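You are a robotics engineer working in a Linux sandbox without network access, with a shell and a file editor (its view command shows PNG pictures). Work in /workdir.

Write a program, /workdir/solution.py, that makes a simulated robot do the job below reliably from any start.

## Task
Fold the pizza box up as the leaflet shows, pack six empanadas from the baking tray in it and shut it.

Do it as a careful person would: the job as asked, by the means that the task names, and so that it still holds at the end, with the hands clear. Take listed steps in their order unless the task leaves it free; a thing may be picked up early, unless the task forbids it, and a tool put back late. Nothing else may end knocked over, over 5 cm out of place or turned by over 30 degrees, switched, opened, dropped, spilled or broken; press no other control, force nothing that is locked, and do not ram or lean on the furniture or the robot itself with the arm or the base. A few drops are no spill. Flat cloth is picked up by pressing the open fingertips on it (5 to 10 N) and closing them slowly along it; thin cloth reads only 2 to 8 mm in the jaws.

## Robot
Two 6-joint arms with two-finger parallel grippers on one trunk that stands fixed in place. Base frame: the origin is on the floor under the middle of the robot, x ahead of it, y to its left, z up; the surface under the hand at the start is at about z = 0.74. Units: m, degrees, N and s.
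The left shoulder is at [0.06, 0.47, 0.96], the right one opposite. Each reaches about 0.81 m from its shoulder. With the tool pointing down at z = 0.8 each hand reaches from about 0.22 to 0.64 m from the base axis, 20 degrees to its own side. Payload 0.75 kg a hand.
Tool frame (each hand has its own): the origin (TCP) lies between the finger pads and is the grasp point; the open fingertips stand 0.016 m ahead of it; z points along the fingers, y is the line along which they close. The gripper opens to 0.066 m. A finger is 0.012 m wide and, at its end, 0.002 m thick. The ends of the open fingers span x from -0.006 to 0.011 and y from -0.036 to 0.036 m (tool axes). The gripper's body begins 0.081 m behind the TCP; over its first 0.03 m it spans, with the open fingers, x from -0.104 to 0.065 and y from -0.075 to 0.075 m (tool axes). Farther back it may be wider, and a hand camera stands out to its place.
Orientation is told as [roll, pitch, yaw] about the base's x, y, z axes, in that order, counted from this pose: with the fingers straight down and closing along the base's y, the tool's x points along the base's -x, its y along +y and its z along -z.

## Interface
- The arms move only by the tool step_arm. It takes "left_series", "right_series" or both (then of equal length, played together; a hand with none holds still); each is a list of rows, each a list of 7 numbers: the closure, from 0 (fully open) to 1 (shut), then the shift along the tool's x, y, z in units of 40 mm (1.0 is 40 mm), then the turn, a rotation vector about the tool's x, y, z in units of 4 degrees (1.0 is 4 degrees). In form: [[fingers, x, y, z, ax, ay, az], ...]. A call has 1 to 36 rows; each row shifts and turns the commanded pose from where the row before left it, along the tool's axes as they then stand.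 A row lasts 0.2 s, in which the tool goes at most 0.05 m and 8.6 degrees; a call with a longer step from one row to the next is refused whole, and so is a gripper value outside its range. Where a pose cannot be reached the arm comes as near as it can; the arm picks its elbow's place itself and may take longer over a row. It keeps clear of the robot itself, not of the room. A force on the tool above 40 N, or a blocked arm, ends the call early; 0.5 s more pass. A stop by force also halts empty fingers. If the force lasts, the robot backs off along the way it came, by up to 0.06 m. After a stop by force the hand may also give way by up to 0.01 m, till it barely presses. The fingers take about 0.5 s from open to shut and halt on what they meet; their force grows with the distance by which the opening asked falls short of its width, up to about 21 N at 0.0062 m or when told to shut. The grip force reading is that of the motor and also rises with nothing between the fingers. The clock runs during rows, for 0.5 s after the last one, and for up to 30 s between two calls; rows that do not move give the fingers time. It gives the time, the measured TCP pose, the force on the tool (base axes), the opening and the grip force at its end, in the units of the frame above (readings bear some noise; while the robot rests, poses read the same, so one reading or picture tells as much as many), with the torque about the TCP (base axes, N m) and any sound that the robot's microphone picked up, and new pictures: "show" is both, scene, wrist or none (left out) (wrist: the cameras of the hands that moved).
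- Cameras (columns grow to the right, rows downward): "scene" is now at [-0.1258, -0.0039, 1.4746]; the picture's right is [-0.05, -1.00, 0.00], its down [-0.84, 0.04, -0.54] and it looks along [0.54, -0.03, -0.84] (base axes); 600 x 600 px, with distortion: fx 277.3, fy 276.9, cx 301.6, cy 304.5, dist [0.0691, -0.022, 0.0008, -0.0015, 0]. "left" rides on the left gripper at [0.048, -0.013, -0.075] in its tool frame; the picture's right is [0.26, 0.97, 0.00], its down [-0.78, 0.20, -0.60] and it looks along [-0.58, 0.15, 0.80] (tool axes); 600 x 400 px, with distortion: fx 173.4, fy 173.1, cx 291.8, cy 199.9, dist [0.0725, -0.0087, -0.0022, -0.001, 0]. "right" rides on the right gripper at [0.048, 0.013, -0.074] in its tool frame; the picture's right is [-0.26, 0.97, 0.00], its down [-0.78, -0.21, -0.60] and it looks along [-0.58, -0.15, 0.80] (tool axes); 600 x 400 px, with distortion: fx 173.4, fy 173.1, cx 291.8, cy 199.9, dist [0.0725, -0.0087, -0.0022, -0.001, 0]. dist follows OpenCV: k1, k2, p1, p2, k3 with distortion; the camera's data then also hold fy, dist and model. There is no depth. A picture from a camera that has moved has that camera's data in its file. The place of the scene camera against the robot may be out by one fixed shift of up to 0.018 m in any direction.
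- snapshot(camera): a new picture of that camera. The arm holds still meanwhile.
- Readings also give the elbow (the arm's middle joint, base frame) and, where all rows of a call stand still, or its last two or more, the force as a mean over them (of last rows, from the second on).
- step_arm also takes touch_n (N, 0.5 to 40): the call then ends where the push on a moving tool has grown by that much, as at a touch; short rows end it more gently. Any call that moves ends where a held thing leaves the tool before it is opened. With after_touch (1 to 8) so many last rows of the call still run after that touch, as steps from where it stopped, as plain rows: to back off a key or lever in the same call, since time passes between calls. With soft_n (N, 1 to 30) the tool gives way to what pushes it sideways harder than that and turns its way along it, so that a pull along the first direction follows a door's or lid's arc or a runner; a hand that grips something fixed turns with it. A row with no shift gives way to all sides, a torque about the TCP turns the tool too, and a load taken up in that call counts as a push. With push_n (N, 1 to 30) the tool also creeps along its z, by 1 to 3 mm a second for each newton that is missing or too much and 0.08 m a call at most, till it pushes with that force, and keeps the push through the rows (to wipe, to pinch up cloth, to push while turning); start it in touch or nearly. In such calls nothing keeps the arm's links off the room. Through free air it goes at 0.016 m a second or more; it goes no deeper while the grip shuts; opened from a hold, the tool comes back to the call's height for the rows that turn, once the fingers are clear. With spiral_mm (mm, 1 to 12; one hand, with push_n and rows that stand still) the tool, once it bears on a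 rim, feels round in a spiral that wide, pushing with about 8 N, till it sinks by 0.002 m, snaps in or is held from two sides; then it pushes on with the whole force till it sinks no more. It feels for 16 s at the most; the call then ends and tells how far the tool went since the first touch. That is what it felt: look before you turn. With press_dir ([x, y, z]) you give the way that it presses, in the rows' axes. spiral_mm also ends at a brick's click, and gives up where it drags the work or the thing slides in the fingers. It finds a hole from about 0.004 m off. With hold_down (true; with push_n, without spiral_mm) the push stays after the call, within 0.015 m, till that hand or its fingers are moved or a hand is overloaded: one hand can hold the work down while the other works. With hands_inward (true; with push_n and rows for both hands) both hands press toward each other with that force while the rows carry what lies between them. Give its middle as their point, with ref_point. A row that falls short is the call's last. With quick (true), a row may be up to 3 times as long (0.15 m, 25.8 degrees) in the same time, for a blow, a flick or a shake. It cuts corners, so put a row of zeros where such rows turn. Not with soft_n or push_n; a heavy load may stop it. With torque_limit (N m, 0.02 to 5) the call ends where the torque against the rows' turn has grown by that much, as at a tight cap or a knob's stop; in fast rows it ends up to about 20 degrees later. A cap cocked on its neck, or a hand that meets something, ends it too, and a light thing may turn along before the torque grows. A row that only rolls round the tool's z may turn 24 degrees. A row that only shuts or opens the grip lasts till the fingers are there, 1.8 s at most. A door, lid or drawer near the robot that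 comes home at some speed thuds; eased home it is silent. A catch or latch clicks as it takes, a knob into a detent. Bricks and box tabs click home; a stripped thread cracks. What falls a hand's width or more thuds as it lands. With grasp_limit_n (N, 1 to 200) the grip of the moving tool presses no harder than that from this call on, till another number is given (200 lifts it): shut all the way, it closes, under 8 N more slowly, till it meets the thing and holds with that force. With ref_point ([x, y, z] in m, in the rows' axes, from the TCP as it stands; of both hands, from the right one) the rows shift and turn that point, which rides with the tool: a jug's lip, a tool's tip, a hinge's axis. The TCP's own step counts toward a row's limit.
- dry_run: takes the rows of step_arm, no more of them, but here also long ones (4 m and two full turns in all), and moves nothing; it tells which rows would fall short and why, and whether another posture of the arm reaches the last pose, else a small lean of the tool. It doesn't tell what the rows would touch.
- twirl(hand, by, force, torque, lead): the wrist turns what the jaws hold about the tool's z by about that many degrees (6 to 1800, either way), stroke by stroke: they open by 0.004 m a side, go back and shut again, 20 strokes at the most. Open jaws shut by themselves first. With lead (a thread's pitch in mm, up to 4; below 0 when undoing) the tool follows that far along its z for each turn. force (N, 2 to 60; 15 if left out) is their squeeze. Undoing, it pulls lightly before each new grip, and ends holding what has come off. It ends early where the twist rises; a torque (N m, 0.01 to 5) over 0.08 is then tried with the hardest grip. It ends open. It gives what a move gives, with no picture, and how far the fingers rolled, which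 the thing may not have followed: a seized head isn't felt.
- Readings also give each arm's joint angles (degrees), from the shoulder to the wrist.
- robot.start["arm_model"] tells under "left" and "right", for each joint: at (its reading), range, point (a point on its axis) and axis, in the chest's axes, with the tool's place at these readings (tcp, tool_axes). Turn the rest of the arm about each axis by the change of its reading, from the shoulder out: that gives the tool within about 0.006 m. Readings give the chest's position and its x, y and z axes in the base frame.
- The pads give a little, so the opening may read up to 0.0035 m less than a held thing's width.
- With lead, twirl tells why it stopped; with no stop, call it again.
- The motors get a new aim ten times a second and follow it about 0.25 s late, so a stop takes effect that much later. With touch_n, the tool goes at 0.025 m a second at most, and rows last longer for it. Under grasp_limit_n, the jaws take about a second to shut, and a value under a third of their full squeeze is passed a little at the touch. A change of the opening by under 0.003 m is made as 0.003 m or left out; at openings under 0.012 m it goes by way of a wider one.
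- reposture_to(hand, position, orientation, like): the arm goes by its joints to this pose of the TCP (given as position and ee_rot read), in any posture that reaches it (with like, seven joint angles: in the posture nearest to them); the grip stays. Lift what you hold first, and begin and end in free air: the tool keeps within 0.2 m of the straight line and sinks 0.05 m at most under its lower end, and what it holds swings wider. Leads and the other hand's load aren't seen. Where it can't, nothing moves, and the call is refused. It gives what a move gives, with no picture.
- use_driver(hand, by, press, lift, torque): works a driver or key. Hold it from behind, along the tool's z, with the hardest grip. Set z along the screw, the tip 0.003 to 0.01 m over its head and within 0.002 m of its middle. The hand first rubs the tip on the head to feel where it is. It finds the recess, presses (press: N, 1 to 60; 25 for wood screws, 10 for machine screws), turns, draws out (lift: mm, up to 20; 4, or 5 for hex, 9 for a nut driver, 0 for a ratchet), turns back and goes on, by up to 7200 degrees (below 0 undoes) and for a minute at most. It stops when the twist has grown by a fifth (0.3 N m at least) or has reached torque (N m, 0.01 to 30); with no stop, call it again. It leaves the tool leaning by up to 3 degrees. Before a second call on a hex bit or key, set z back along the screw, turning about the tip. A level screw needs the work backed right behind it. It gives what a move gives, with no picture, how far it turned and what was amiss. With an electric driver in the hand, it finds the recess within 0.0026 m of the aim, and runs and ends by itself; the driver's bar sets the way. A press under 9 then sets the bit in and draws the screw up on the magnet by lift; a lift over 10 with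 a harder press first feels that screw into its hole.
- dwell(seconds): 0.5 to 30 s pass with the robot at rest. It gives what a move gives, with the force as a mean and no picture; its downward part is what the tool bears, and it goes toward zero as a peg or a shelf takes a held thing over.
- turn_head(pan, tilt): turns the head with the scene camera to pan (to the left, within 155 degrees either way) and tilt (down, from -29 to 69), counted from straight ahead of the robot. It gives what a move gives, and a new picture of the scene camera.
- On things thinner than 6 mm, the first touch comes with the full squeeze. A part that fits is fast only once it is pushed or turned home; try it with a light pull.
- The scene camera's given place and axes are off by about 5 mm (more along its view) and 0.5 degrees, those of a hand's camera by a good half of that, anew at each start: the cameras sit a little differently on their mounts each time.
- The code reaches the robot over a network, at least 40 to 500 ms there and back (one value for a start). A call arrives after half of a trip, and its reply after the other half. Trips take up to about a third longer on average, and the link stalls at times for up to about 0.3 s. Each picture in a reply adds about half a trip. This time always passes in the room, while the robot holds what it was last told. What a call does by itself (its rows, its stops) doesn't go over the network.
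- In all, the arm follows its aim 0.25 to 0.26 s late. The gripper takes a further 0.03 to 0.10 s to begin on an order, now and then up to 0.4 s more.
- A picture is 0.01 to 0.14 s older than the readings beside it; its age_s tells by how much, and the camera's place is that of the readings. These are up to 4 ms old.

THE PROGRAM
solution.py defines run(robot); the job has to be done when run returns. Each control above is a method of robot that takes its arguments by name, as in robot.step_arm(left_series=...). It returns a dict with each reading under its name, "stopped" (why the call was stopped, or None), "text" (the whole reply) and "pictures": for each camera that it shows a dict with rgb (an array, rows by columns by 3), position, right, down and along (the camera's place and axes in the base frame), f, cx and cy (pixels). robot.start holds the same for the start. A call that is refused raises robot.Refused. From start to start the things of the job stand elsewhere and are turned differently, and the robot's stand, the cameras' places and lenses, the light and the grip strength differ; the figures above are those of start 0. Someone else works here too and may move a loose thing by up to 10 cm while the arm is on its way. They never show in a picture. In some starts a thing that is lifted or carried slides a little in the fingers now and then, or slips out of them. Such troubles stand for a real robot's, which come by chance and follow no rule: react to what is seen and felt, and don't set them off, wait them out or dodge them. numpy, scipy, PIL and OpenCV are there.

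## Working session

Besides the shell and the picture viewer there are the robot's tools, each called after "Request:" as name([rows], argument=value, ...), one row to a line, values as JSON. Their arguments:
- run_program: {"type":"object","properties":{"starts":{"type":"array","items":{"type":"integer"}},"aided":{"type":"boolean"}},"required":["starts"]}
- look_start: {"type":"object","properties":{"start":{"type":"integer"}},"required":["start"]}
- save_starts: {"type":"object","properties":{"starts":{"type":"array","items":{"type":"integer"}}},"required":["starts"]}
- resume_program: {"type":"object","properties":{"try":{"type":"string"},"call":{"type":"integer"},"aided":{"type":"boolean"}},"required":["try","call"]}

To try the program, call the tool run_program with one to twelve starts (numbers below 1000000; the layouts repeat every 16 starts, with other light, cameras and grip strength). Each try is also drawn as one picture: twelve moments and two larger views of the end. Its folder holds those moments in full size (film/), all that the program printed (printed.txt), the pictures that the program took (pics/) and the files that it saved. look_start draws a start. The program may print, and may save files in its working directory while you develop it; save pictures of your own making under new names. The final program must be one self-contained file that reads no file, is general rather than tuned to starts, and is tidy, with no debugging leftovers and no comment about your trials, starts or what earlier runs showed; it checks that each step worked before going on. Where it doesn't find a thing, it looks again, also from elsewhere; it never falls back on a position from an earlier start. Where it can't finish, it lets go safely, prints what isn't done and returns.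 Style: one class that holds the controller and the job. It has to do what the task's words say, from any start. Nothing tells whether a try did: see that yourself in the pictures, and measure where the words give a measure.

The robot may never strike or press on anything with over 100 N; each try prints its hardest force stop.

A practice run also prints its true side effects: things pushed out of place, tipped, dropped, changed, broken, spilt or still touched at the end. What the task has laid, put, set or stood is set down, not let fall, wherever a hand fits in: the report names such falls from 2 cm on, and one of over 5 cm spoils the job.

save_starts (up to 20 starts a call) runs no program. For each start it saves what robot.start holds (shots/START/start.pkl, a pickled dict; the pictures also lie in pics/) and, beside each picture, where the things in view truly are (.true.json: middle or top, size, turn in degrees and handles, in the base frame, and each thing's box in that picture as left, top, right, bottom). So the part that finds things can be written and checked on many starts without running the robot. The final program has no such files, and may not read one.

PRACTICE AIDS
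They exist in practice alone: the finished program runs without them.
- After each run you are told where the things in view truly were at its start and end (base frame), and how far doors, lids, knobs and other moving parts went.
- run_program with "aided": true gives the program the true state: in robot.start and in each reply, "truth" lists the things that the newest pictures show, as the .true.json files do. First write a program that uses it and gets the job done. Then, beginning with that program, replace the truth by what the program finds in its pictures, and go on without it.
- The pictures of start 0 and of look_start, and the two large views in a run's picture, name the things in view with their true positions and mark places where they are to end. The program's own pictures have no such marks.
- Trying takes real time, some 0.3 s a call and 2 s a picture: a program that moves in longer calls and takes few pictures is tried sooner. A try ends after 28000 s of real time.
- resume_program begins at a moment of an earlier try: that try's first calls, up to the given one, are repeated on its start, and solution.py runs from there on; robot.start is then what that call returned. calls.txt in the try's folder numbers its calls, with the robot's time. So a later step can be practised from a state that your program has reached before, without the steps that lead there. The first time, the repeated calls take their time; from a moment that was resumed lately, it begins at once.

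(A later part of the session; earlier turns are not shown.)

```bash
cd /workdir && cat src/a_head.py src/c_core.py
```

```text
import re
import cv2
import numpy as np
from scipy.spatial.transform import Rotation as Rot

X, Y, Z = np.eye(3)
DOWN = np.diag([-1.0, 1.0, -1.0])
SIDE = {'left': -1, 'right': 1}
UPPER = np.array([0.06, 0.0, 0.3])
FORE, HAND = 0.3, 0.1996
FLANGE = np.array([[0, 0, 1], [0, 1, 0], [-1, 0, 0.0]])
GIVE = np.radians([0.5, 0.27, 0.22, 0.5, 0.42, 2.0])
PLAY = np.radians([0.24, 0.2, 0.34, 0.16, 0.15, 0.2])
LOWEST, HIGHEST = np.radians([[-170, -100, -74, -170, 12, -170], [170, 66, 84, 170, 122, 170]])
WIDE = 0.066
TABLE = 0.74
CARD = 0.003


def unit(v):
    v = np.array(v, float)
    return v / np.linalg.norm(v)


def rot(axis, deg):
    return Rot.from_rotvec(unit(axis) * np.radians(deg)).as_matrix()


def spin(k, a):
    c, s = np.cos(a), np.sin(a)
    M = np.eye(3)
    i, j = (k + 1) % 3, (k + 2) % 3
    M[i, i] = M[j, j] = c
    M[j, i], M[i, j] = s, -s
    return M


def shoulder(h):
    return np.array([0.06, -0.47 * SIDE[h], 0.96])


def frames(h, q):
    S = shoulder(h)
    A = spin(2, q[0])
    B = A @ spin(1, q[1])
    C = B @ spin(1, q[2])
    D = C @ spin(0, q[3])
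    F = D @ spin(1, q[4])
    E = S + B @ UPPER
    W = E + C[:, 0] * FORE
    axes = np.array([A[:, 2], A[:, 1], B[:, 1], C[:, 0], D[:, 1], F[:, 0]])
    return W + F[:, 0] * HAND, F @ spin(0, q[5]) @ FLANGE, np.array([S, S, E, W, W, W]), axes


def fk(h, q):
    return frames(h, q)[:2]


def ik(h, p, R):
    d = p - R[:, 2] * HAND - shoulder(h)
    r, far, a = np.hypot(d[0], d[1]), np.linalg.norm(d), np.linalg.norm(UPPER)
    if far > a + FORE - 1e-4:
        return None
    rise = np.arctan2(d[2], r) + np.arccos((a * a + far * far - FORE ** 2) / (2 * a * far))
    q0, q1 = np.arctan2(d[1], d[0]), np.arctan2(UPPER[2], UPPER[0]) - rise
    q2 = -np.arctan2(d[2] - a * np.sin(rise), r - a * np.cos(rise)) - q1
    M = (spin(2, q0) @ spin(1, q1 + q2)).T @ R @ FLANGE.T
    return np.array([q0, q1, q2, np.arctan2(M[1, 0], -M[2, 0]), np.arccos(np.clip(M[0, 0], -1, 1)),
                     np.arctan2(M[0, 1], M[0, 2])])


def reachable(h, pose):
    q = ik(h, *pose)
    return q is not None and bool(((LOWEST < q) & (q < HIGHEST)).all())


def nearest(h, pose):
    """That pose, drawn toward the middle of the arm's reach as far as it needs to be."""
    middle = np.array([0.38, -0.25 * SIDE[h], pose[0][2]])
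    poses = ((pose[0] + (middle - pose[0]) * f, pose[1]) for f in np.arange(0, 1, 0.025))
    return next((p for p in poses if reachable(h, p) and p[0][0] > 0.22), pose)


def yielding(h, q, load=None):
    """How far the joints give way under the arm's weight and a load (force, tool point)."""
    P, R, pts, axes = frames(h, q)
    lever = lambda at, force: (np.cross(at - pts, force) * axes).sum(1)
    w, p = lever(pts[3], -Z), lever(P, -Z)
    give = np.radians([0, 2.1 * w[1] + 0.5 * p[1], 0.5 * w[2] + 0.6 * p[2], 2 * p[3], 0.1 + 1.5 * p[4], 0])
    return give if load is None else give + GIVE * lever(P + R @ load[1], load[0])


def between(a, b, step, turn, n=1):
    rv = Rot.from_matrix(a[1].T @ b[1]).as_rotvec()
    n = int(np.ceil(max(n, np.linalg.norm(b[0] - a[0]) / step, np.degrees(np.linalg.norm(rv)) / turn) - 1e-6))
    return [(a[0] + (b[0] - a[0]) * t, a[1] @ Rot.from_rotvec(rv * t).as_matrix()) for t in np.arange(1, n + 1) / n]


def tip(side=0, width=0.0):
    """The end of one finger's pad (side 1 or -1) or the point between them, in the tool frame."""
    return np.array([0.0025, side * width / 2, 0.016])


def at(point, R, t=tip()):
    """The pose that puts the tool point t at this place."""
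    return np.array(point, float) - R @ t, R


def tool(z, y):
    z = unit(z)
    y = unit(y - z * (y @ z))
    return np.c_[np.cross(y, z), y, z]


def leaning(h, p, least=0):
    """The hand's natural posture at a place: fingers down, leaning outward as far as the reach needs."""
    v = (p - shoulder(h)) * [1, 1, 0]
    a = max(np.radians(least), np.arcsin(np.clip((np.linalg.norm(v) - 0.535) / 0.2156, 0, 0.75)))
    return tool(unit(v) * np.sin(a) - Z * np.cos(a), np.cross(Z, v))


def rim(length, d, angle, lean):
    """A raised panel's edge from a fingertip that stands d inside its crease: across the jaws, and up the finger."""
    a, b = np.radians([angle, lean])
    u, v = d + length * np.cos(a) + CARD / 2 * np.sin(a), length * np.sin(a) - CARD / 2 * (1 + np.cos(a))
    return u * np.cos(b) + v * np.sin(b), v * np.cos(b) - u * np.sin(b)


def span(length, d, angle, lean):
    """The opening at which the other finger then holds the panel at that angle."""
    if angle <= lean + 90:
        return rim(length, d, angle, lean)[0]
    a, b = np.radians([angle, lean])
    return (d * np.sin(a) + CARD / 2 * (1 + np.cos(a))) / np.sin(a - b)


class GiveUp(Exception):
    pass


class Job:
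    def __init__(self, robot):
        self.robot, self.now = robot, robot.start
        self.x = np.r_[0.42, -0.1, np.zeros(64)]
        self.jaws = {h: self.now[h + '_opening'] for h in SIDE}
        self.cmd = {h: self.read(h) for h in SIDE}
        self.aim, self.way, self.bias, self.load = {}, {}, {}, {}
        self.pinched = self.taken = self.why = None
        self.adrift = set(SIDE)
        self.clicks = 0
        self.slots = [(x, y, lean) for y, lean in ((-0.045, 20), (0.035, 8)) for x in (0.056, 0, -0.054)]
        for h in SIDE:
            self.resync(h)

    # ---- arms
    def read(self, h):
        return (np.array(self.now[h + '_position']),
                Rot.from_euler('xyz', self.now[h + '_ee_rot'], degrees=True).as_matrix() @ DOWN)

    def joints(self, h):
        a, s = np.radians(self.now[h + '_joint angles']), SIDE[h]
        q = ik(h, *self.read(h))
        if q is None:
            q = np.array([s * a[0], a[1], a[3] - np.pi / 2, s * a[4], a[5], s * a[6]])
        return q + self.x[OFFSET[h]]

    def pose(self, h):
        return fk(h, self.joints(h))

    def point(self, h, t):
        p, R = self.pose(h)
        return p + R @ t

    def width(self, h):
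        return self.now[h + '_opening']

    def force(self, h):
        return np.array(self.now[h + '_wrist_force'])

    def resync(self, h):
        q = self.joints(h)
        give, asked = yielding(h, q), ik(h, *self.cmd[h])
        self.aim[h], self.bias[h], self.load[h] = fk(h, q), np.zeros(6), (np.zeros(3), tip())
        self.way[h] = np.zeros(6) if asked is None else np.clip(
            (asked + self.x[OFFSET[h]] + give - q) / (PLAY + 0.4 * abs(give)), -1, 1)

    def reposture(self, h, p, R):
        q, s = ik(h, np.array(p, float), R) - self.x[OFFSET[h]], SIDE[h]
        p, R = fk(h, q)
        like = np.degrees([s * q[0], q[1], 0, q[2] + np.pi / 2, s * q[3], q[4], s * q[5]])
        self.now = self.robot.reposture_to(hand=h, position=p.tolist(), like=like.tolist(),
                                           orientation=Rot.from_matrix(R @ DOWN).as_euler('xyz', degrees=True).tolist())
        self.cmd[h] = p, R
        self.adrift.discard(h)
        self.resync(h)

    def lay(self, h, poses, jaws=None, load=None, step=0.025, turn=6, rows=1):
        """Commanded poses and openings that bring the soft arm through the poses, bearing the load at the last."""
        path, last = [], self.aim[h]
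        jaws = np.broadcast_to(self.jaws[h] if jaws is None else jaws, len(poses))
        ramp, width = np.ndim(jaws.base) > 0, self.jaws[h]
        for pose, w in zip(poses, jaws):
            part = between(last, pose, step, turn, rows)
            path += zip(part, np.linspace(width if ramp else w, w, len(part) + 1)[1:])
            last, width = pose, w
        load, old = load or (np.zeros(3), self.load[h][1]), self.load[h]
        plan, q0, cmd = [], ik(h, *self.aim[h]), self.cmd[h]
        for i, (pose, w) in enumerate(path):
            q, f = ik(h, *pose), (i + 1) / len(path)
            if q is None:
                raise GiveUp('a place is out of reach')
            self.way[h], q0 = np.clip(self.way[h] + (q - q0) / np.radians(0.25), -1, 1), q
            give = yielding(h, q, (old[0] + (load[0] - old[0]) * f, old[1] + (load[1] - old[1]) * f))
            nxt = fk(h, q - self.x[OFFSET[h]] - give + (PLAY + 0.4 * abs(give)) * self.way[h] + self.bias[h])
            plan += [(c, w) for c in between(cmd, nxt, 0.048, 8.4)]
            cmd = nxt
        self.aim[h], self.load[h] = last, load
        return plan

    def play(self, plans, **options):
        n = max(map(len, plans.values()))
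        for i in range(0, n, 36):
            series, past = {}, {}
            for h, plan in plans.items():
                (p, R), rows = self.cmd[h], []
                past[h] = [(self.cmd[h], self.jaws[h])] + (plan + [plan[-1]] * n)[i:min(n, i + 36)]
                for (p2, R2), w in past[h][1:]:
                    turn = np.degrees(Rot.from_matrix(R.T @ R2).as_rotvec())
                    rows.append(np.r_[np.clip(1 - w / WIDE, 0, 1), R.T @ (p2 - p) / 0.04, turn / 4].tolist())
                    p, R = p2, R2
                series[h + '_series'], (self.cmd[h], self.jaws[h]) = rows, past[h][-1]
            self.now = self.robot.step_arm(**series, **options)
            self.clicks += sum(line.count('click') for line in self.now['text'].split('\n') if 'heard' in line)
            why = self.now['stopped']
            if why:
                row = re.search(r'row (\d+)', why)
                for h in plans:
                    self.jaws[h] = past[h][min(int(row[1]), len(past[h]) - 1) if row else 1][1]
                self.halted(plans)
                self.why = why
                return False
        return True

    def halted(self, moved):
        """A stop sets both arms' commands to about where they are: a hand that only pressed has to press again."""
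        pressing = {h: (self.aim[h], self.load[h]) for h in SIDE if h not in moved and self.load[h][0].any()}
        for h in SIDE:
            self.cmd[h] = self.read(h)
            self.adrift.add(h)
            self.resync(h)
        for h, (pose, load) in pressing.items():
            self.go(h, pose, load=load, rows=2)

    def go(self, h, *poses, jaws=None, load=None, step=0.025, turn=6, rows=1, **options):
        return self.play({h: self.lay(h, poses, jaws, load, step, turn, rows)}, **options)

    def grip(self, h, width, **options):
        return self.play({h: [(self.cmd[h], width)]}, **options)

    def settle(self, h, within=0.001, tries=3):
        """Takes out what the joints' friction has left between the pose aimed at and the one read."""
        for _ in range(tries):
            if np.linalg.norm(self.aim[h][0] - self.pose(h)[0]) < within:
                return
            error = ik(h, *self.aim[h]) - self.joints(h)
            large = abs(error) > np.radians([0.08, 0.08, 0.1, 0.2, 0.2, 0.4])
            self.bias[h] += np.where(large, 0.8 * error, 0)
            self.way[h] = np.where(large, np.sign(error), self.way[h])
            self.go(h, self.aim[h], load=self.load[h])

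    def travel(self, h, pose, jaws=None):
        """A move through free air, joint by joint."""
        if not reachable(h, pose):
            raise GiveUp('a place is out of reach')
        if h in self.adrift:
            self.reposture(h, *self.aim[h])
        a, b = ik(h, *self.aim[h]), ik(h, *pose)
        n = int(abs(b - a).max() / 0.11) + 1
        self.go(h, *[fk(h, a + (b - a) * (k + 1) / n) for k in range(n)], jaws=jaws, step=0.045, turn=8.2)

    def rise(self, h, z=0.86):
        p, R = self.aim[h]
        if p[2] < z - 0.005:
            self.go(h, (p + Z * 0.004, R), nearest(h, (np.r_[p[:2], z], R)))

    def over(self, h, pose, z=0.86, jaws=None):
        """Goes to a pose by way of the height z, unless it is close by."""
        p, R = pose
        if np.linalg.norm((p - self.aim[h][0])[:2]) > 0.035 or np.trace(R.T @ self.aim[h][1]) < 2.5 or h in self.adrift:
            self.rise(h, z)
            self.travel(h, nearest(h, (np.r_[p[:2], max(z, p[2])], R)), jaws)
        self.go(h, pose, jaws=jaws)

    def park(self, h):
        self.rise(h, 0.88)
        self.travel(h, (np.array([0.33, -0.53 * SIDE[h], 1.0]), DOWN), WIDE)
```

```bash
cd /workdir && cat src/e_fold.py src/d_look.py
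```

```text
    # ---- creasing with one hand: one finger pins the card inside the crease, the other turns the panel up
    def hinge(self, name, along):
        """A place on a crease that lies on the table, the way out, the panel's width, the inner finger and the tool's lean."""
        B, i = self.box()[1], NAMES.index(name)
        out = np.cross(Z, AXIS[i])
        across = B @ (Y if abs(out[1]) > 0.5 else -X)
        K, n = self.spot(*(abs(out) * CREASE[i] + abs(AXIS[i]) * along)), B @ out
        length = (PANELS['inner' if name == 'top' else name][1] @ out).max() - CREASE[i] @ out
        return K, n, length, -np.sign(n @ across), lambda a: rot(np.cross(n, Z), a) @ tool(-Z, across)

    def bear(self, h, P, R, t, force, aside=0, **options):
        """A move that keeps the tool point t pressed on P with about that force."""
        self.press(h, at(P, R, t), load=(Z * force + aside, t), **options)
        P[2] = self.point(h, t)[2]

    def press(self, h, pose, **options):
        """A move that goes on when card slides out of the fingers."""
        for _ in range(3):
            if self.go(h, pose, **options) or 'left the tool' not in self.why:
                break

    def away(self, h, side, lean):
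        """Lets the panel go, and stands the hand up before it leaves the card, in which a leaning fingertip can catch."""
        t, wide, R = tip(side, self.width(h)), tip(side, WIDE), self.aim[h][1]
        P = self.point(h, t)
        self.press(h, at(P, R, t), load=(Z * 7, t), rows=2)
        self.press(h, at(P, R, wide), load=(Z * 6, wide), jaws=[WIDE], step=0.004, rows=3)
        self.press(h, at(P, lean(-1), wide), load=(Z * 8, wide), turn=4)
        self.pinched = P, lean(-1), wide
        self.go(h, at(P + Z * 0.07, lean(0), wide))

    def free(self, h):
        """Rocks the fingertip where it last stood, in case the blank still clings to it."""
        P, R, t = self.pinched
        self.go(h, at(P + Z * 0.06, R, t), at(P, R, t), step=0.012)
        for a in (15, -15, 0):
            self.press(h, at(P, rot(R[:, 1], a) @ R, t), load=(Z * 10, t), turn=4)
        self.rise(h, 0.83)

    def lift(self, h, name, along):
        """Starts a crease: the outer pad takes the cut edge up by friction."""
        K, n, length, side, lean = self.hinge(name, along)
        inner, outer, E, level, force = tip(side, WIDE), tip(-side, WIDE), K + n * (length + 0.004), -2.3, 22
        self.go(h, at(E + Z * 0.01, lean(-7), outer), jaws=WIDE)
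        self.settle(h, tries=2)
        self.go(h, at(E - Z * 0.001, lean(-7), outer), load=(Z * 3, outer), step=0.004)
        E = np.r_[E[:2], self.point(h, outer)[2]] - n * 0.007
        self.go(h, at(E, lean(-7), outer), load=(Z * 2, outer), step=0.003)
        P = E - n * WIDE + Z * CARD
        self.go(h, at(P, lean(level - 0.3), inner), load=(Z * 10, inner * [1, 0.3, 1]), turn=1.5)
        P = self.point(h, inner)
        self.bear(h, P, lean(level), inner, force, rows=2)
        for _ in range(3):
            w = self.width(h) - 0.002
            self.bear(h, P, lean(level), tip(side, w), force, n * 6, jaws=w - 0.004, rows=2)
            if self.width(h) > w - 0.002:
                break
        d, reached = max(self.width(h) - length, 0.004), 0
        self.note('d%.0f' % (d * 1000))
        for a, squeeze in ((2, 6), (5, 7), (9, 8), (13, 8), (18, 8), (24, 8), (31, 7), (38, 6)):
            w = d * np.cos(np.radians(a)) + np.sqrt(length ** 2 - (d * np.sin(np.radians(a))) ** 2)
            P -= n * 0.001
            self.bear(h, P, lean(level + a), tip(side, w), force, n * 7, jaws=w - squeeze / 1000, turn=2, rows=2)
            self.trail(h, a, w, P, n, side)
            if self.width(h) < w - squeeze / 1000 + 0.001:
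                break
            reached, force = a, min(28, force + np.clip(35.5 - np.linalg.norm(self.force(h)), -2, 2))
        self.probe(h, name)
        self.away(h, side, lean)
        return reached * 1.25

    def bend(self, h, name, along, top):
        """Takes a started crease further, the hand leaning over with the panel's edge."""
        K, n, length, side, lean = self.hinge(name, along)
        start = self.angle(name)
        force, aside, first = np.interp(start, [10, 40], [24, 20]), np.interp(start, [10, 40], [3, 1]), min(0, start / 7.5 - 2.7)
        d = min(length * 0.92, WIDE - 0.004 - rim(length, 0, start, 0)[0])
        w = min(WIDE, rim(length, d, start, 0)[0] + 0.007)
        P = self.pin(h, K - n * d, lean(first), tip(side, w), length * np.sin(np.radians(start)), force)
        d = (K - P) @ n
        up = rim(length, d, start, first)[1]
        for a in (first, 6, 15, 25, 35, 45)[:5 + (start > 16)]:
            angles = np.arange(a - 5, a + 90, 0.25)
            angle = min(top, angles[np.argmin([abs(rim(length, d, b, a)[1] - up) for b in angles])])
            w, squeeze = span(length, d, angle, a), np.interp(angle - a, [10, 20, 35, 60], [0.008, 0.0065, 0.004, 0.002])
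            self.bear(h, P, lean(a), tip(side, w), force, n * aside, jaws=[w - squeeze], turn=2.5, rows=3)
        while 90 < angle < top and rim(length, d, min(top, angle + 12), 45)[0] > 0.002:
            angle = min(top, angle + 12)
            w = span(length, d, angle, 45)
            self.bear(h, P, lean(45), tip(side, w), force, jaws=[max(0, w - 0.003)], rows=3)
        self.trail(h, angle, w, P, n, side)
        self.probe(h, name)
        self.away(h, side, lean)
        return angle

    def flatten(self, h, name, along, top):
        """Lays a standing panel over inward, so that it springs back to upright."""
        K, n, length, side, lean = self.hinge(name, along)
        start = self.angle(name)
        d = min(length + 0.003, WIDE - 0.004 - rim(length, 0, start, 0)[0])
        P = self.pin(h, K - n * d, lean(0), tip(side, WIDE), length, 22)
        d = (K - P) @ n
        for angle in np.r_[start + 3, np.arange(100, top - 5, 15), top]:
            u, v = rim(min(length - 0.012, d - 0.008), d, angle, 0)
            v = max(v + 0.001, 0.001)
            a = min(38, np.degrees(np.arctan2(v, u))) if angle > 90 else 20
            w = max(np.hypot(u, v), span(length, d, angle, a)) if angle < 90 + a else np.hypot(u, v)
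            self.bear(h, P, lean(a), tip(side, w), 22, jaws=[min(WIDE, w - 0.001)],
                      turn=3, rows=2)
            self.trail(h, angle, w, P, n, side)
        self.probe(h, name)
        self.away(h, side, lean)
        return top

    def pin(self, h, P, R, t, clear, force):
        """Sets the inner fingertip down on the card at P and presses; gives where it has come to stand."""
        self.go(h, at(P + Z * max(0.012, clear + 0.008), R, t), jaws=2 * abs(t[1]))
        self.settle(h, tries=2)
        self.go(h, at(P + Z * 0.008, R, t), at(P + Z * 0.002, R, t), load=(Z * 5, t), step=0.006)
        P = self.point(h, t)
        self.bear(h, P, R, t, force, rows=2)
        return P

    def drag(self, home, where):
        """Slides the box till its point `where` is at home, with fingertips pressed on it; to turn it takes both hands."""
        start, helper = self.spot(*where, 0), (0, 0.15 if self.angle('front') < 5 else 0.05, 35)
        shift, turn = np.r_[home + where - start[:2], 0], -self.x[2]

        def carried(pose, part=1):
            T = spin(2, turn * part)
            return start + shift * part + T @ (pose[0] - start), T @ pose[1]

        def fits(h, pose):
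            return all(p[0] > 0.29 and reachable(h, (p + (p - shoulder(h)) * [0.03, 0.03, 0], R))
                       for p, R in (pose, carried(pose)))
        if abs(turn) < 0.06 or not fits('left', self.pinning('left', *helper, 0)):
            turn = 0
        places = [(0, -0.25), (-0.04, -0.25), (-0.04, -0.32), (0.05, -0.2), (0, -0.05), (0.04, -0.05), (0.04, 0.03)]
        poses = [at(self.spot(*place, 0), self.box()[1] @ R) for place in places[:4 if turn else 7]
                 for R in (DOWN, tool(-Z, -X))]
        poses, (p0, R0) = [pose for pose in poses if fits('right', pose)], self.aim['right']
        if not poses:
            raise GiveUp('the box is out of reach')
        p, R = min(poses, key=lambda pose: np.linalg.norm(pose[0] - p0) - np.trace(pose[1].T @ R0))
        self.over('right', (p + Z * 0.015, R), jaws=0.06)
        self.go('right', (p + Z * 0.002, R), load=(Z * 6, tip()), step=0.005)
        self.go('right', at(self.point('right', tip()), R), load=(Z * 13, tip()), rows=2)
        if turn:
            self.pin_box('left', *helper)
        begin = {h: at(self.point(h, tip()), self.aim[h][1]) for h in ('right', 'left')[:1 + bool(turn)]}
        moves = {h: carried(pose)[0] - pose[0] for h, pose in begin.items()}
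        parts = np.linspace(0, 1, int(max(map(np.linalg.norm, moves.values())) / 0.008) + 3)[1:]
        self.play({h: self.lay(h, [carried(pose, part) for part in parts],
                               load=(Z * 13 + moves[h] * 5 / (np.linalg.norm(moves[h]) + 0.002), tip()))
                   for h, pose in begin.items()})
        for h in begin:
            self.settle(h, 0.004, 2)
            self.show('dragged', h)
        self.x[:2], self.x[2] = carried(self.box())[0][:2], self.x[2] + turn
        self.rise('right', 0.83)
        if turn:
            self.park('left')

    def astray(self, home, where, slack=0):
        off = self.spot(*where, 0)[:2] - where - home
        return abs(self.x[2]) > 0.085 or (abs(off - slack / 2) > np.abs(slack) / 2 + np.array([0.012, 0.015])).any()

    def bring(self, x, y):
        home, where = np.array([x, y]), np.zeros(2)
        for _ in range(6):
            if not self.astray(home, where):
                return
            self.drag(home, where)
            self.look('right')
        raise GiveUp('the box does not slide into place')

    def crease(self, name, along, want, home):
        """Folds a panel up until it stays at about that angle by itself."""
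        parts, (c, B) = ('top', 'inner') if name == 'top' else (name,), self.box()
        where, home = ((self.hinge(name, along)[0] - c) @ B)[:2], np.array(home)

        def above():
            K, n, length, side, lean = self.hinge(name, along)
            return at(K + n * (length * np.cos(self.x[ANGLE[name]]) - 0.04) + Z * 0.08, lean(0))
        h, guesses, top, folds = 'right', (), 12 + want / 0.61, 0
        for _ in range(40):
            self.over(h, nearest(h, above()), jaws=WIDE)
            if not self.look(h, guesses=guesses):
                if guesses:
                    self.free(h)
                self.hover(h, above, guesses)
            start, guesses = sum(map(self.angle, parts)), ()
            if start > want - (3 if want < 70 else 4 * folds - 3):
                return
            if self.astray(home, where, -0.05 * self.hinge(name, along)[1][:2]):
                self.drag(home, where)
                continue
            if start < 8:
                most = self.lift(h, name, along)
            elif start < 72 or name[0] != 'wing':
                most = self.bend(h, name, along, 160 if name[0] == 'side' else min(top, 149))
                folds += most > 140 and name[0] == 'side'
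            else:
                most, top, folds = self.flatten(h, name, along, min(top + 13, 172)), top + 4, folds + 1
            if folds and name[0] == 'side':
                self.x[[ANGLE[ear, name[1]] for ear in ('front ear', 'back ear')]] = np.radians(-10)
            angle = max(start, 0.59 * (min(most, 148 if name[0] == 'side' else 180) - 12 * len(parts)))
            for part in parts:
                guesses = self.expect(part, *np.array([angle, max(0, start - 5), min(105, angle + 15)]) / len(parts))
            guesses = [dict.fromkeys(parts, *guess.values()) for guess in guesses]
        raise GiveUp(f'a crease does not fold: {name}')

    # ---- seeing
    def view(self, name):
        self.now = {**self.now, **self.robot.snapshot(camera=name)}
        return prepare(name, self.now['pictures'][name], self.read(name) if name in SIDE else None)

    def box(self):
        return np.r_[self.x[:2], TABLE + self.x[3]], spin(2, self.x[2])

    def spot(self, x, y, z):
        c, B = self.box()
        return c + B @ [x, y, z]

    def angle(self, name):
        return np.degrees(self.x[ANGLE[name]])

    def survey(self):
        """Finds the blank, then uses it as a target to learn the errors of the joints and cameras."""
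        for h in SIDE:
            self.park(h)
        spread = np.zeros(66)
        spread[3], spread[MOUNT['scene']] = 0.001, [0.012] * 3 + [0.01] * 3
        for h in SIDE:
            spread[OFFSET[h]], spread[MOUNT[h]] = np.radians([1.4, 0.8, 0.8, 2.5, 2.5, 2.5]), [0.003] * 3 + [0.004] * 3
        cov = self.anchor(np.diag(spread ** 2))
        for h in ('right', 'left'):
            good = 0
            for x, y, z, out, aside, yaw in VIEWS[h]:
                p = self.spot(x, y, z)
                R = tool(-Z, np.cross(Z, p - shoulder(h)))
                R = rot(-R[:, 0], aside) @ rot(R[:, 1], -out) @ rot(Z, yaw) @ R
                if not reachable(h, (p, R)):
                    continue
                self.travel(h, (p, R))
                guess, known, share = match([self.view(h)], self.x, cov)
                if share > 0.5:
                    self.x, cov, good = guess, known, good + 1
                else:
                    cov = self.anchor(cov)
            self.resync(h)
            self.park(h)
            if good < 5:
                raise GiveUp(f'the {h} hand camera does not show the blank well enough')
        scene, spread[:42] = self.view('scene'), 0
        for _ in range(2):
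            guess, _, share = match([scene], self.x, np.diag(spread ** 2))
            if share > 0.5 and np.linalg.norm((guess - self.x)[MOUNT['scene']][:3]) < 0.03:
                self.x = guess

    def anchor(self, cov):
        """Finds the blank afresh with the head, keeping what is known of the robot."""
        cov = cov.copy()
        cov[:3], cov[:, :3] = 0, 0
        cov[:3, :3] = np.diag([0.015, 0.015, 0.05]) ** 2
        for pan in (0, -25, 25, 0):
            self.robot.turn_head(pan=pan, tilt=55)
            scene = self.view('scene')
            guess, known, share = match([scene], locate(scene, self.x, np.radians(np.arange(-180, 180, 4))), cov)
            if share > 0.4:
                self.x = guess
                return known
        raise GiveUp('the blank is not in sight')

    def look(self, *hands, guesses=()):
        """Measures the box anew; guesses tell how the creases that have been worked on may now stand."""
        views = [self.view(name) for name in ('scene',) + hands]
        cov = np.diag(np.r_[0.012, 0.012, 0.04, 0, np.where(abs(self.x[4:18]) > 0.1, 0.03, 0), np.zeros(48)] ** 2)
        guess, _, share = match(views, self.x, cov, guesses)
        if share < 0.5:
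            start = locate(views[0], self.x, self.x[2] + np.radians(np.arange(-48, 49, 3)))
            guess, _, share = max((guess, _, share), match(views, start, cov, guesses), key=lambda m: m[2])
        if share > 0.33:
            self.x = guess
        return share > 0.33

    def expect(self, name, angle, low, high):
        """Notes where a crease should now stand, and gives guesses over the range in which it may."""
        self.x[ANGLE[name]] = np.radians(angle)
        return [{name: a} for a in np.linspace(low, high, int((high - low) / 9) + 2)]

    def hover(self, h, place, guesses=(), z=0.86, jaws=WIDE):
        """Brings a hand to a pose that goes with the box, looks from there, and follows if the box has gone."""
        for k in range(4):
            pose = place()
            self.over(h, nearest(h, pose), z, jaws)
            if not self.look(h, guesses=guesses):
                self.rise(h, 0.94)
                if not self.look(h, guesses=guesses):
                    self.park(h)
                    self.look(h, guesses=guesses)
            elif np.linalg.norm(place()[0] - pose[0]) < 0.04:
                return
        raise GiveUp('the box is not where it should be')
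```

```bash
cd /workdir && cat src/f_walls.py src/g_lid.py
```

```text
    # ---- the walls: one hand holds the box, the other folds
    def pinning(self, h, x, y, lean, z):
        return at(self.spot(x, y, z), rot(X, SIDE[h] * lean) @ self.box()[1] @ DOWN)

    def hold(self, h, x, y, lean):
        self.hover(h, lambda: self.pinning(h, x, y, lean, 0.08))
        self.pin_box(h, x, y, lean)

    def pin_box(self, h, x, y, lean):
        """Presses the box on the table with the shut fingers, leaning away from the other hand."""
        self.over(h, self.pinning(h, x, y, lean, 0.02), jaws=0)
        self.settle(h, tries=1)
        self.go(h, self.pinning(h, x, y, lean, 0.003), load=(Z * 4, tip()), step=0.006)
        self.go(h, at(self.point(h, tip()), self.aim[h][1]), load=(Z * 15, tip()), rows=3)
        self.show('hold', h)

    def clamp(self, h, s):
        """Takes a side wall between the fingers and presses the box down."""
        pose = lambda z: at(self.spot(s * 0.1085, -0.085, z), tool(-Z, -self.box()[1] @ X))
        for _ in range(3):
            self.hover(h, lambda: pose(0.08))
            self.go(h, pose(0.063), jaws=0.044)
            self.settle(h, tries=1)
            self.go(h, pose(0.018))
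            self.settle(h, tries=1)
            self.grip(h, 0)
            self.go(h, self.aim[h], load=(Z * 8, tip()), rows=2)
            self.show('clamp', h)
            if 0.0004 < self.width(h) < 0.008:
                self.x[ANGLE['side', s]] = np.radians(89)
                return
            self.release(h)
        raise GiveUp('a side wall cannot be gripped')

    def release(self, h):
        self.go(h, self.aim[h], rows=2)
        self.grip(h, 0.03)
        self.rise(h)

    def sweep(self, h, name, want):
        """Turns an ear inward with the shut fingers until it stays at about that angle."""
        s, end, t = name[1], 1 if name[0] == 'front ear' else -1, np.array([0.0025, 0, -0.004])

        def pose(angle, z=0.049):
            arm = lambda a: rot(Z, a) @ [0.011, 0.036, 0] + [0.1065, 0.1085, 0]
            far = max((self.spot(*arm(a) * [s, end, 0]) for a in (-30, 30, 90, 160)),
                      key=lambda p: np.linalg.norm(p - shoulder(h)))
            return at(self.spot(*arm(angle) * [s, end, 0] + Z * z), leaning(h, far, 8), t)
        guesses, top = [{name: a} for a in (self.angle(name), -40, -30, -20, -10, 0)], 12 + want / 0.59
        for _ in range(4):
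            self.hover(h, lambda: pose(40, 0.12), guesses)
            start = self.angle(name)
            if start > want - 5:
                return
            first = min(start, 60) - 27
            self.go(h, pose(first, 0.09), jaws=0)
            self.go(h, pose(first))
            self.settle(h, tries=1)
            self.go(h, *[pose(a) for a in np.r_[np.arange(first + 12, top, 12), top]])
            self.settle(h, tries=1)
            self.probe(h, name)
            self.go(h, *[pose(a) for a in np.arange(top - 20, 60, -20)], pose(60), pose(55, 0.09))
            guesses, top = self.expect(name, want, max(start, want - 35), want + 10), min(top + 7, 174)
            guesses += [{name: start}]
        raise GiveUp(f'an ear does not stay in: {name}')

    def front(self, dy, z, angle=0, r=0):
        """A place dy inside the front crease and z above it, and from there r along a panel at that angle."""
        return self.spot(-0.02, 0.111 - dy + r * np.cos(np.radians(angle)), CARD / 2 + z + r * np.sin(np.radians(angle)))

    def scoop(self, h):
        """Slides a finger under the raised front edge and swings the whole front up."""
        _, n, _, side, lean = self.hinge('front', 0)
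        outer, E = tip(-side, WIDE), self.front(-0.112, 0)
        self.over(h, at(E + Z * 0.012, lean(-40), outer), jaws=WIDE)
        self.settle(h, tries=2)
        self.go(h, at(E - Z * 0.001, lean(-40), outer), load=(Z * 2, outer), step=0.004)
        E[2] = self.point(h, outer)[2]
        self.go(h, at(E - n * 0.02, lean(-40), outer), load=(Z * 2, outer), step=0.003)
        self.show('under', h, -side)
        for part in np.split(np.arange(4.0, 92, 5), 3):
            self.go(h, *[at(self.front(0, 0, a - 1.3, 0.086), lean(a / 6 - 40), outer) for a in part],
                    load=(rot(np.cross(n, Z), part[-1] - 90) @ n * 2, outer), step=0.008)
        self.probe(h, 'front')
        p, R = self.aim[h]
        self.go(h, (p + n * 0.03, R), (p + n * 0.07 + Z * 0.02, R), (p + n * 0.07 + Z * 0.04, R))

    def stand(self, h):
        """Pushes the front wall upright and turns what rises above it inward."""
        _, n, _, side, lean = self.hinge('front', 0)
        inner, fold = tip(side, WIDE), self.angle('top') + self.angle('inner')
        if fold > 60:
            self.over(h, at(self.front(0.008, 0.073), lean(-30), inner), 0.88, WIDE)
            self.go(h, at(self.front(0.053, 0.073), lean(-30), inner), step=0.005)
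            return
        angles = np.linspace(min(60, self.angle('front')) - 12, 90, 6)
        widths = np.interp(angles, [35, 75], [0.012, WIDE])
        poses = [at(self.front(0, 0, a - 2.6, 0.088), lean(-25), tip(side, w)) for a, w in zip(angles, widths)]
        self.over(h, (poses[0][0] + n * 0.02, poses[0][1]), 0.88, widths[0])
        self.go(h, *poses, jaws=widths, step=0.01)
        self.settle(h, tries=1)
        for a, r in ((120, 0.042), (145, 0.04), (160, 0.038)):
            self.go(h, at(self.front(0, 0.049, a - 3, r), lean(-30), inner), step=0.005,
                    load=(rot(np.cross(n, Z), a - 90) @ n * 0.25 / r, inner))

    def wrap(self, h, path):
        """Leads the inner fingertip along a path (mm inward, mm up, lean, force), the outer one backing the front wall.

        Tells whether the card has let it get there."""
        _, n, _, side, lean = self.hinge('front', 0)
        for dy, z, a, force in path:
            w, P = (dy / 1000 + CARD / 2) / np.cos(np.radians(a)), self.front(dy / 1000, z / 1000)
            self.press(h, at(P, lean(a), tip(side, w)), jaws=[w - 0.001], rows=4, load=(Z * force + n, tip(side, w)))
            self.note('%d,%d:w%.0f/F%.0f/z%.0f' % (dy, z, (self.width(h) - w) * 1000, self.force(h)[2], (self.point(h, tip(side, self.width(h))) - P)[2] * 1000))
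        self.probe(h, 'top', 'inner', ('side', 1), ('side', -1), ('front ear', 1), ('front ear', -1))
        return self.point(h, tip(side, self.width(h)))[2] < P[2] + 0.005

    def roll(self, h, other):
        """Turns the inner wall down behind the front wall and squeezes the two together; tells whether it has them."""
        n, s = self.hinge('front', 0)[1], min((1, -1), key=lambda s: self.angle(('side', s)))
        for attempt in range(5):
            if self.wrap(h, [(36, 61, -30, 7), (26, 57, -30, 10), (20, 54, -30, 12), (20, 51, -30, 13), (30, 49, -25, 9),
                             (42, 47, -20, 7), (48, 41, -12, 6)]):
                break
            # The ear of a side wall that leans outward stands proud and props the inner wall.
            self.x[[ANGLE[k] for k in ('front', 'top', 'inner')]] = np.radians([91, 66, 14])
            (self.release if attempt else self.rise)(other)
            self.clamp(other, s * (-1) ** attempt)
            self.wrap(h, [(36, 61, -30, 0)])
        else:
            self.rise(h)
            self.release(other)
            return False
        self.wrap(h, [(46, 31, -5, 6), (42, 23, 0, 7), (36, 17, 0, 9), (31, 11, 0, 12), (29, 3, 0, 14)])
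        p, R = self.aim[h]
        self.go(h, (p, R), rows=3, load=(Z * 2, tip()))
        for w in (0.024, 0.018, 0.012, 0.006, 0.002, 0.002):
            self.press(h, (p + n * (0.03 - np.clip(self.width(h), 0.009, w + 0.008)) / 2, R), jaws=[w], rows=5, load=(Z, tip()))
        self.show('squeezed', h)
        doubled = 0.006 < self.width(h) < 0.012
        if doubled:
            p = at(np.r_[self.point(h, tip())[:2], self.front(0, 0.002)[2]], R)[0]
            for force in (22, 14):
                self.go(h, (p, R), load=(Z * force, tip()), rows=3)
            self.show('down', h)
            for w in (0.005, 0.008, 0.011, 0.014, 0.018):
                self.press(h, (p, R), jaws=[w], load=(Z * 14, tip()), rows=5)
        self.grip(h, 0.03)
        self.rise(h)
        (self.release if attempt else self.rise)(other)
        return doubled

    def seat(self, h, x):
        """Presses on the front wall's top, so that the inner wall's tabs go home."""
        leans = [rot(X, SIDE[h] * a) @ tool(-Z, self.box()[1] @ X) for a in (0, 6, 12, 18)]
        R = next((R for R in leans if reachable(h, at(self.spot(x + 0.008, 0.1, 0.068), R))), leans[-1])
        pose = lambda z: at(self.spot(x, 0.1065, z), R)
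        self.over(h, pose(0.068), jaws=0.05)
        self.settle(h, tries=2)
        self.go(h, pose(0.053), load=(Z * 5, tip()), step=0.005)
        P = self.point(h, tip())
        for force in (12, 20, 28):
            self.go(h, at(P - Z * 0.001, self.aim[h][1]), load=(Z * force, tip()), rows=3)
        self.show('seat', h)
        self.probe(h, 'top', 'inner')
        self.rise(h)

    # ---- the lid
    def on_lid(self, back, lid, r, up=0.0):
        """A place on the lid's middle line, r from its crease and up from it on the inside."""
        p = rot(-X, back) @ (rot(-X, lid) @ [0, -r, up] - Y * 0.0505)
        return self.spot(*p + [0, -0.112, CARD / 2])

    def hoist(self, h):
        """Takes the lid by its flap and raises it, so that the back wall is creased and the lid stays off the table."""
        _, n, _, side, lean = self.hinge('flap', 0)

        def pose(angle, lid=0, off=0.0):
            R = rot(np.cross(self.box()[1] @ -Y, Z), angle + max(62, self.angle('flap')) - 90)
            return at(self.on_lid(angle - lid, lid, 0.2095) + R @ Z * (0.018 + off),
                      R @ rot(n, np.interp(angle, [45, 75], [0, 18])) @ self.hinge('flap', 0)[4](0))
        self.hover(h, lambda: pose(self.angle('back'), off=0.07))
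        start = self.angle('back')
        self.go(h, pose(start, off=0.04), jaws=0.04)
        self.settle(h, tries=2)
        self.go(h, pose(start))
        self.settle(h, tries=1)
        self.grip(h, 0, grasp_limit_n=10)
        self.show('flap', h)
        self.go(h, *[pose(a, min(13, 0.45 * (a - start))) for a in np.linspace(start + 5, 80, 17)], step=0.012)
        self.probe(h, 'back', 'lid', 'flap')
        self.go(h, *[pose(a) for a in np.arange(70, 23, -4)], step=0.012)
        self.grip(h, 0.04, grasp_limit_n=200)
        self.go(h, pose(26, off=0.07))

    def swing(self, h, stop):
        """Carries the lid over on the back of one hand's shut fingers, while the other keeps the box from sliding."""
        B = self.box()[1]
        brace = lambda y, z: at(self.spot(0, y, z), tool(-Z - self.box()[1] @ Y, self.box()[1] @ Y))
        self.hover(stop, lambda: brace(0.126, 0.11), z=0.88)
        self.go(stop, brace(0.126, 0.03), jaws=0, grasp_limit_n=200)
        self.settle(stop, tries=1)
        self.go(stop, brace(0.116, 0.03))
        R, start = self.hinge('flap', 0)[4](-45), self.angle('back') + self.angle('lid') - 3

        def pose(angle):
            lid = max(min(12, 0.2 * angle), angle - 90)
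            return at(self.on_lid(angle - lid, lid, np.interp(angle, [110, 140], [0.188, 0.1]), -0.003), R)
        self.over(h, at(self.on_lid(0, 0, 0.26, 0.03), R), 0.95, 0)
        self.go(h, pose(start))
        self.go(h, *[pose(a) for a in np.linspace(start + 4, 125, 28)], step=0.012)
        self.probe(stop, 'back', 'lid', 'flap', ('wing', 1), ('wing', -1))
        self.go(h, *[pose(a) for a in np.linspace(129, 150, 7)], step=0.012)
        self.show('swung', h)
        self.probe(stop, 'back', 'lid', 'flap', ('wing', 1), ('wing', -1))

    def tuck(self, h, other):
        """Lowers the lid with one finger while the second bends the flap in behind the front wall."""
        _, n, _, side, lean = self.hinge('front', 0)
        top = lambda lid: self.on_lid(90, lid, 0.185, -0.002)

        def pinch(lid, place, load):
            gap = place - top(lid)
            w = np.linalg.norm(gap)
            self.press(h, at(top(lid), lean(np.degrees(np.arcsin(gap[2] / w))), tip(side, w)), jaws=[min(w, WIDE)],
                       step=0.004, rows=3, load=(load, tip(-side, w)))
            self.note('%d:w%.0f' % (lid, (self.width(h) - w) * 1000))
            self.probe(h, 'back', 'lid', 'flap')
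        inner, (p, R) = tip(side, 0.056), self.aim[h]
        self.go(h, (p + n * 0.04 + Z * 0.01, R), (p + n * 0.08 + Z * 0.12, R), at(top(60) + n * 0.06 + Z * 0.03, lean(-15), inner),
                at(top(60) + Z * 0.02, lean(-15), inner), jaws=[0, 0, 0.056, 0.056])
        self.settle(h, tries=1)
        self.go(h, at(top(64), lean(-15), inner), step=0.008)
        (p, R), Q, T = self.aim[other], self.spot(0, -0.126, 0.02), tool(-Z * 0.866 + n * 0.5, self.box()[1] @ X)
        self.go(other, (p - R[:, 2] * 0.04, R), at(Q - n * 0.03 + Z * 0.1, T), at(Q - n * 0.02, T), at(Q + n * 0.004, T), jaws=0.05)
        for lid, flap, d in ((68, 75, 0.03), (72, 92, 0.028), (76, 97, 0.026), (80, 95, 0.025), (82, 92, 0.022), (84, 88, 0.017)):
            down = self.box()[1] @ rot(-X, 90 + lid + flap) @ [0, -d, -0.002]
            pinch(lid, self.on_lid(90, lid, 0.2095) + down, n * 3 + Z * 3 * (lid > 79))
        for lid, y in ((86, 0.112), (87, 0.135)):
            pinch(lid, self.spot(0, y, 0.056), Z * 2)
        inner = tip(side, WIDE)
        self.go(h, at(top(89), lean(-12), inner), jaws=[WIDE], step=0.004, load=(Z * 6, inner))
        self.probe(h, 'back', 'lid', 'flap')
        p, R = self.aim[other]
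        self.go(other, (p - n * 0.03, R))
        self.rise(other)
        p, R = self.aim[h]
        self.go(h, (p + Z * 0.02, R), step=0.004)
        self.rise(h, 0.9)
```

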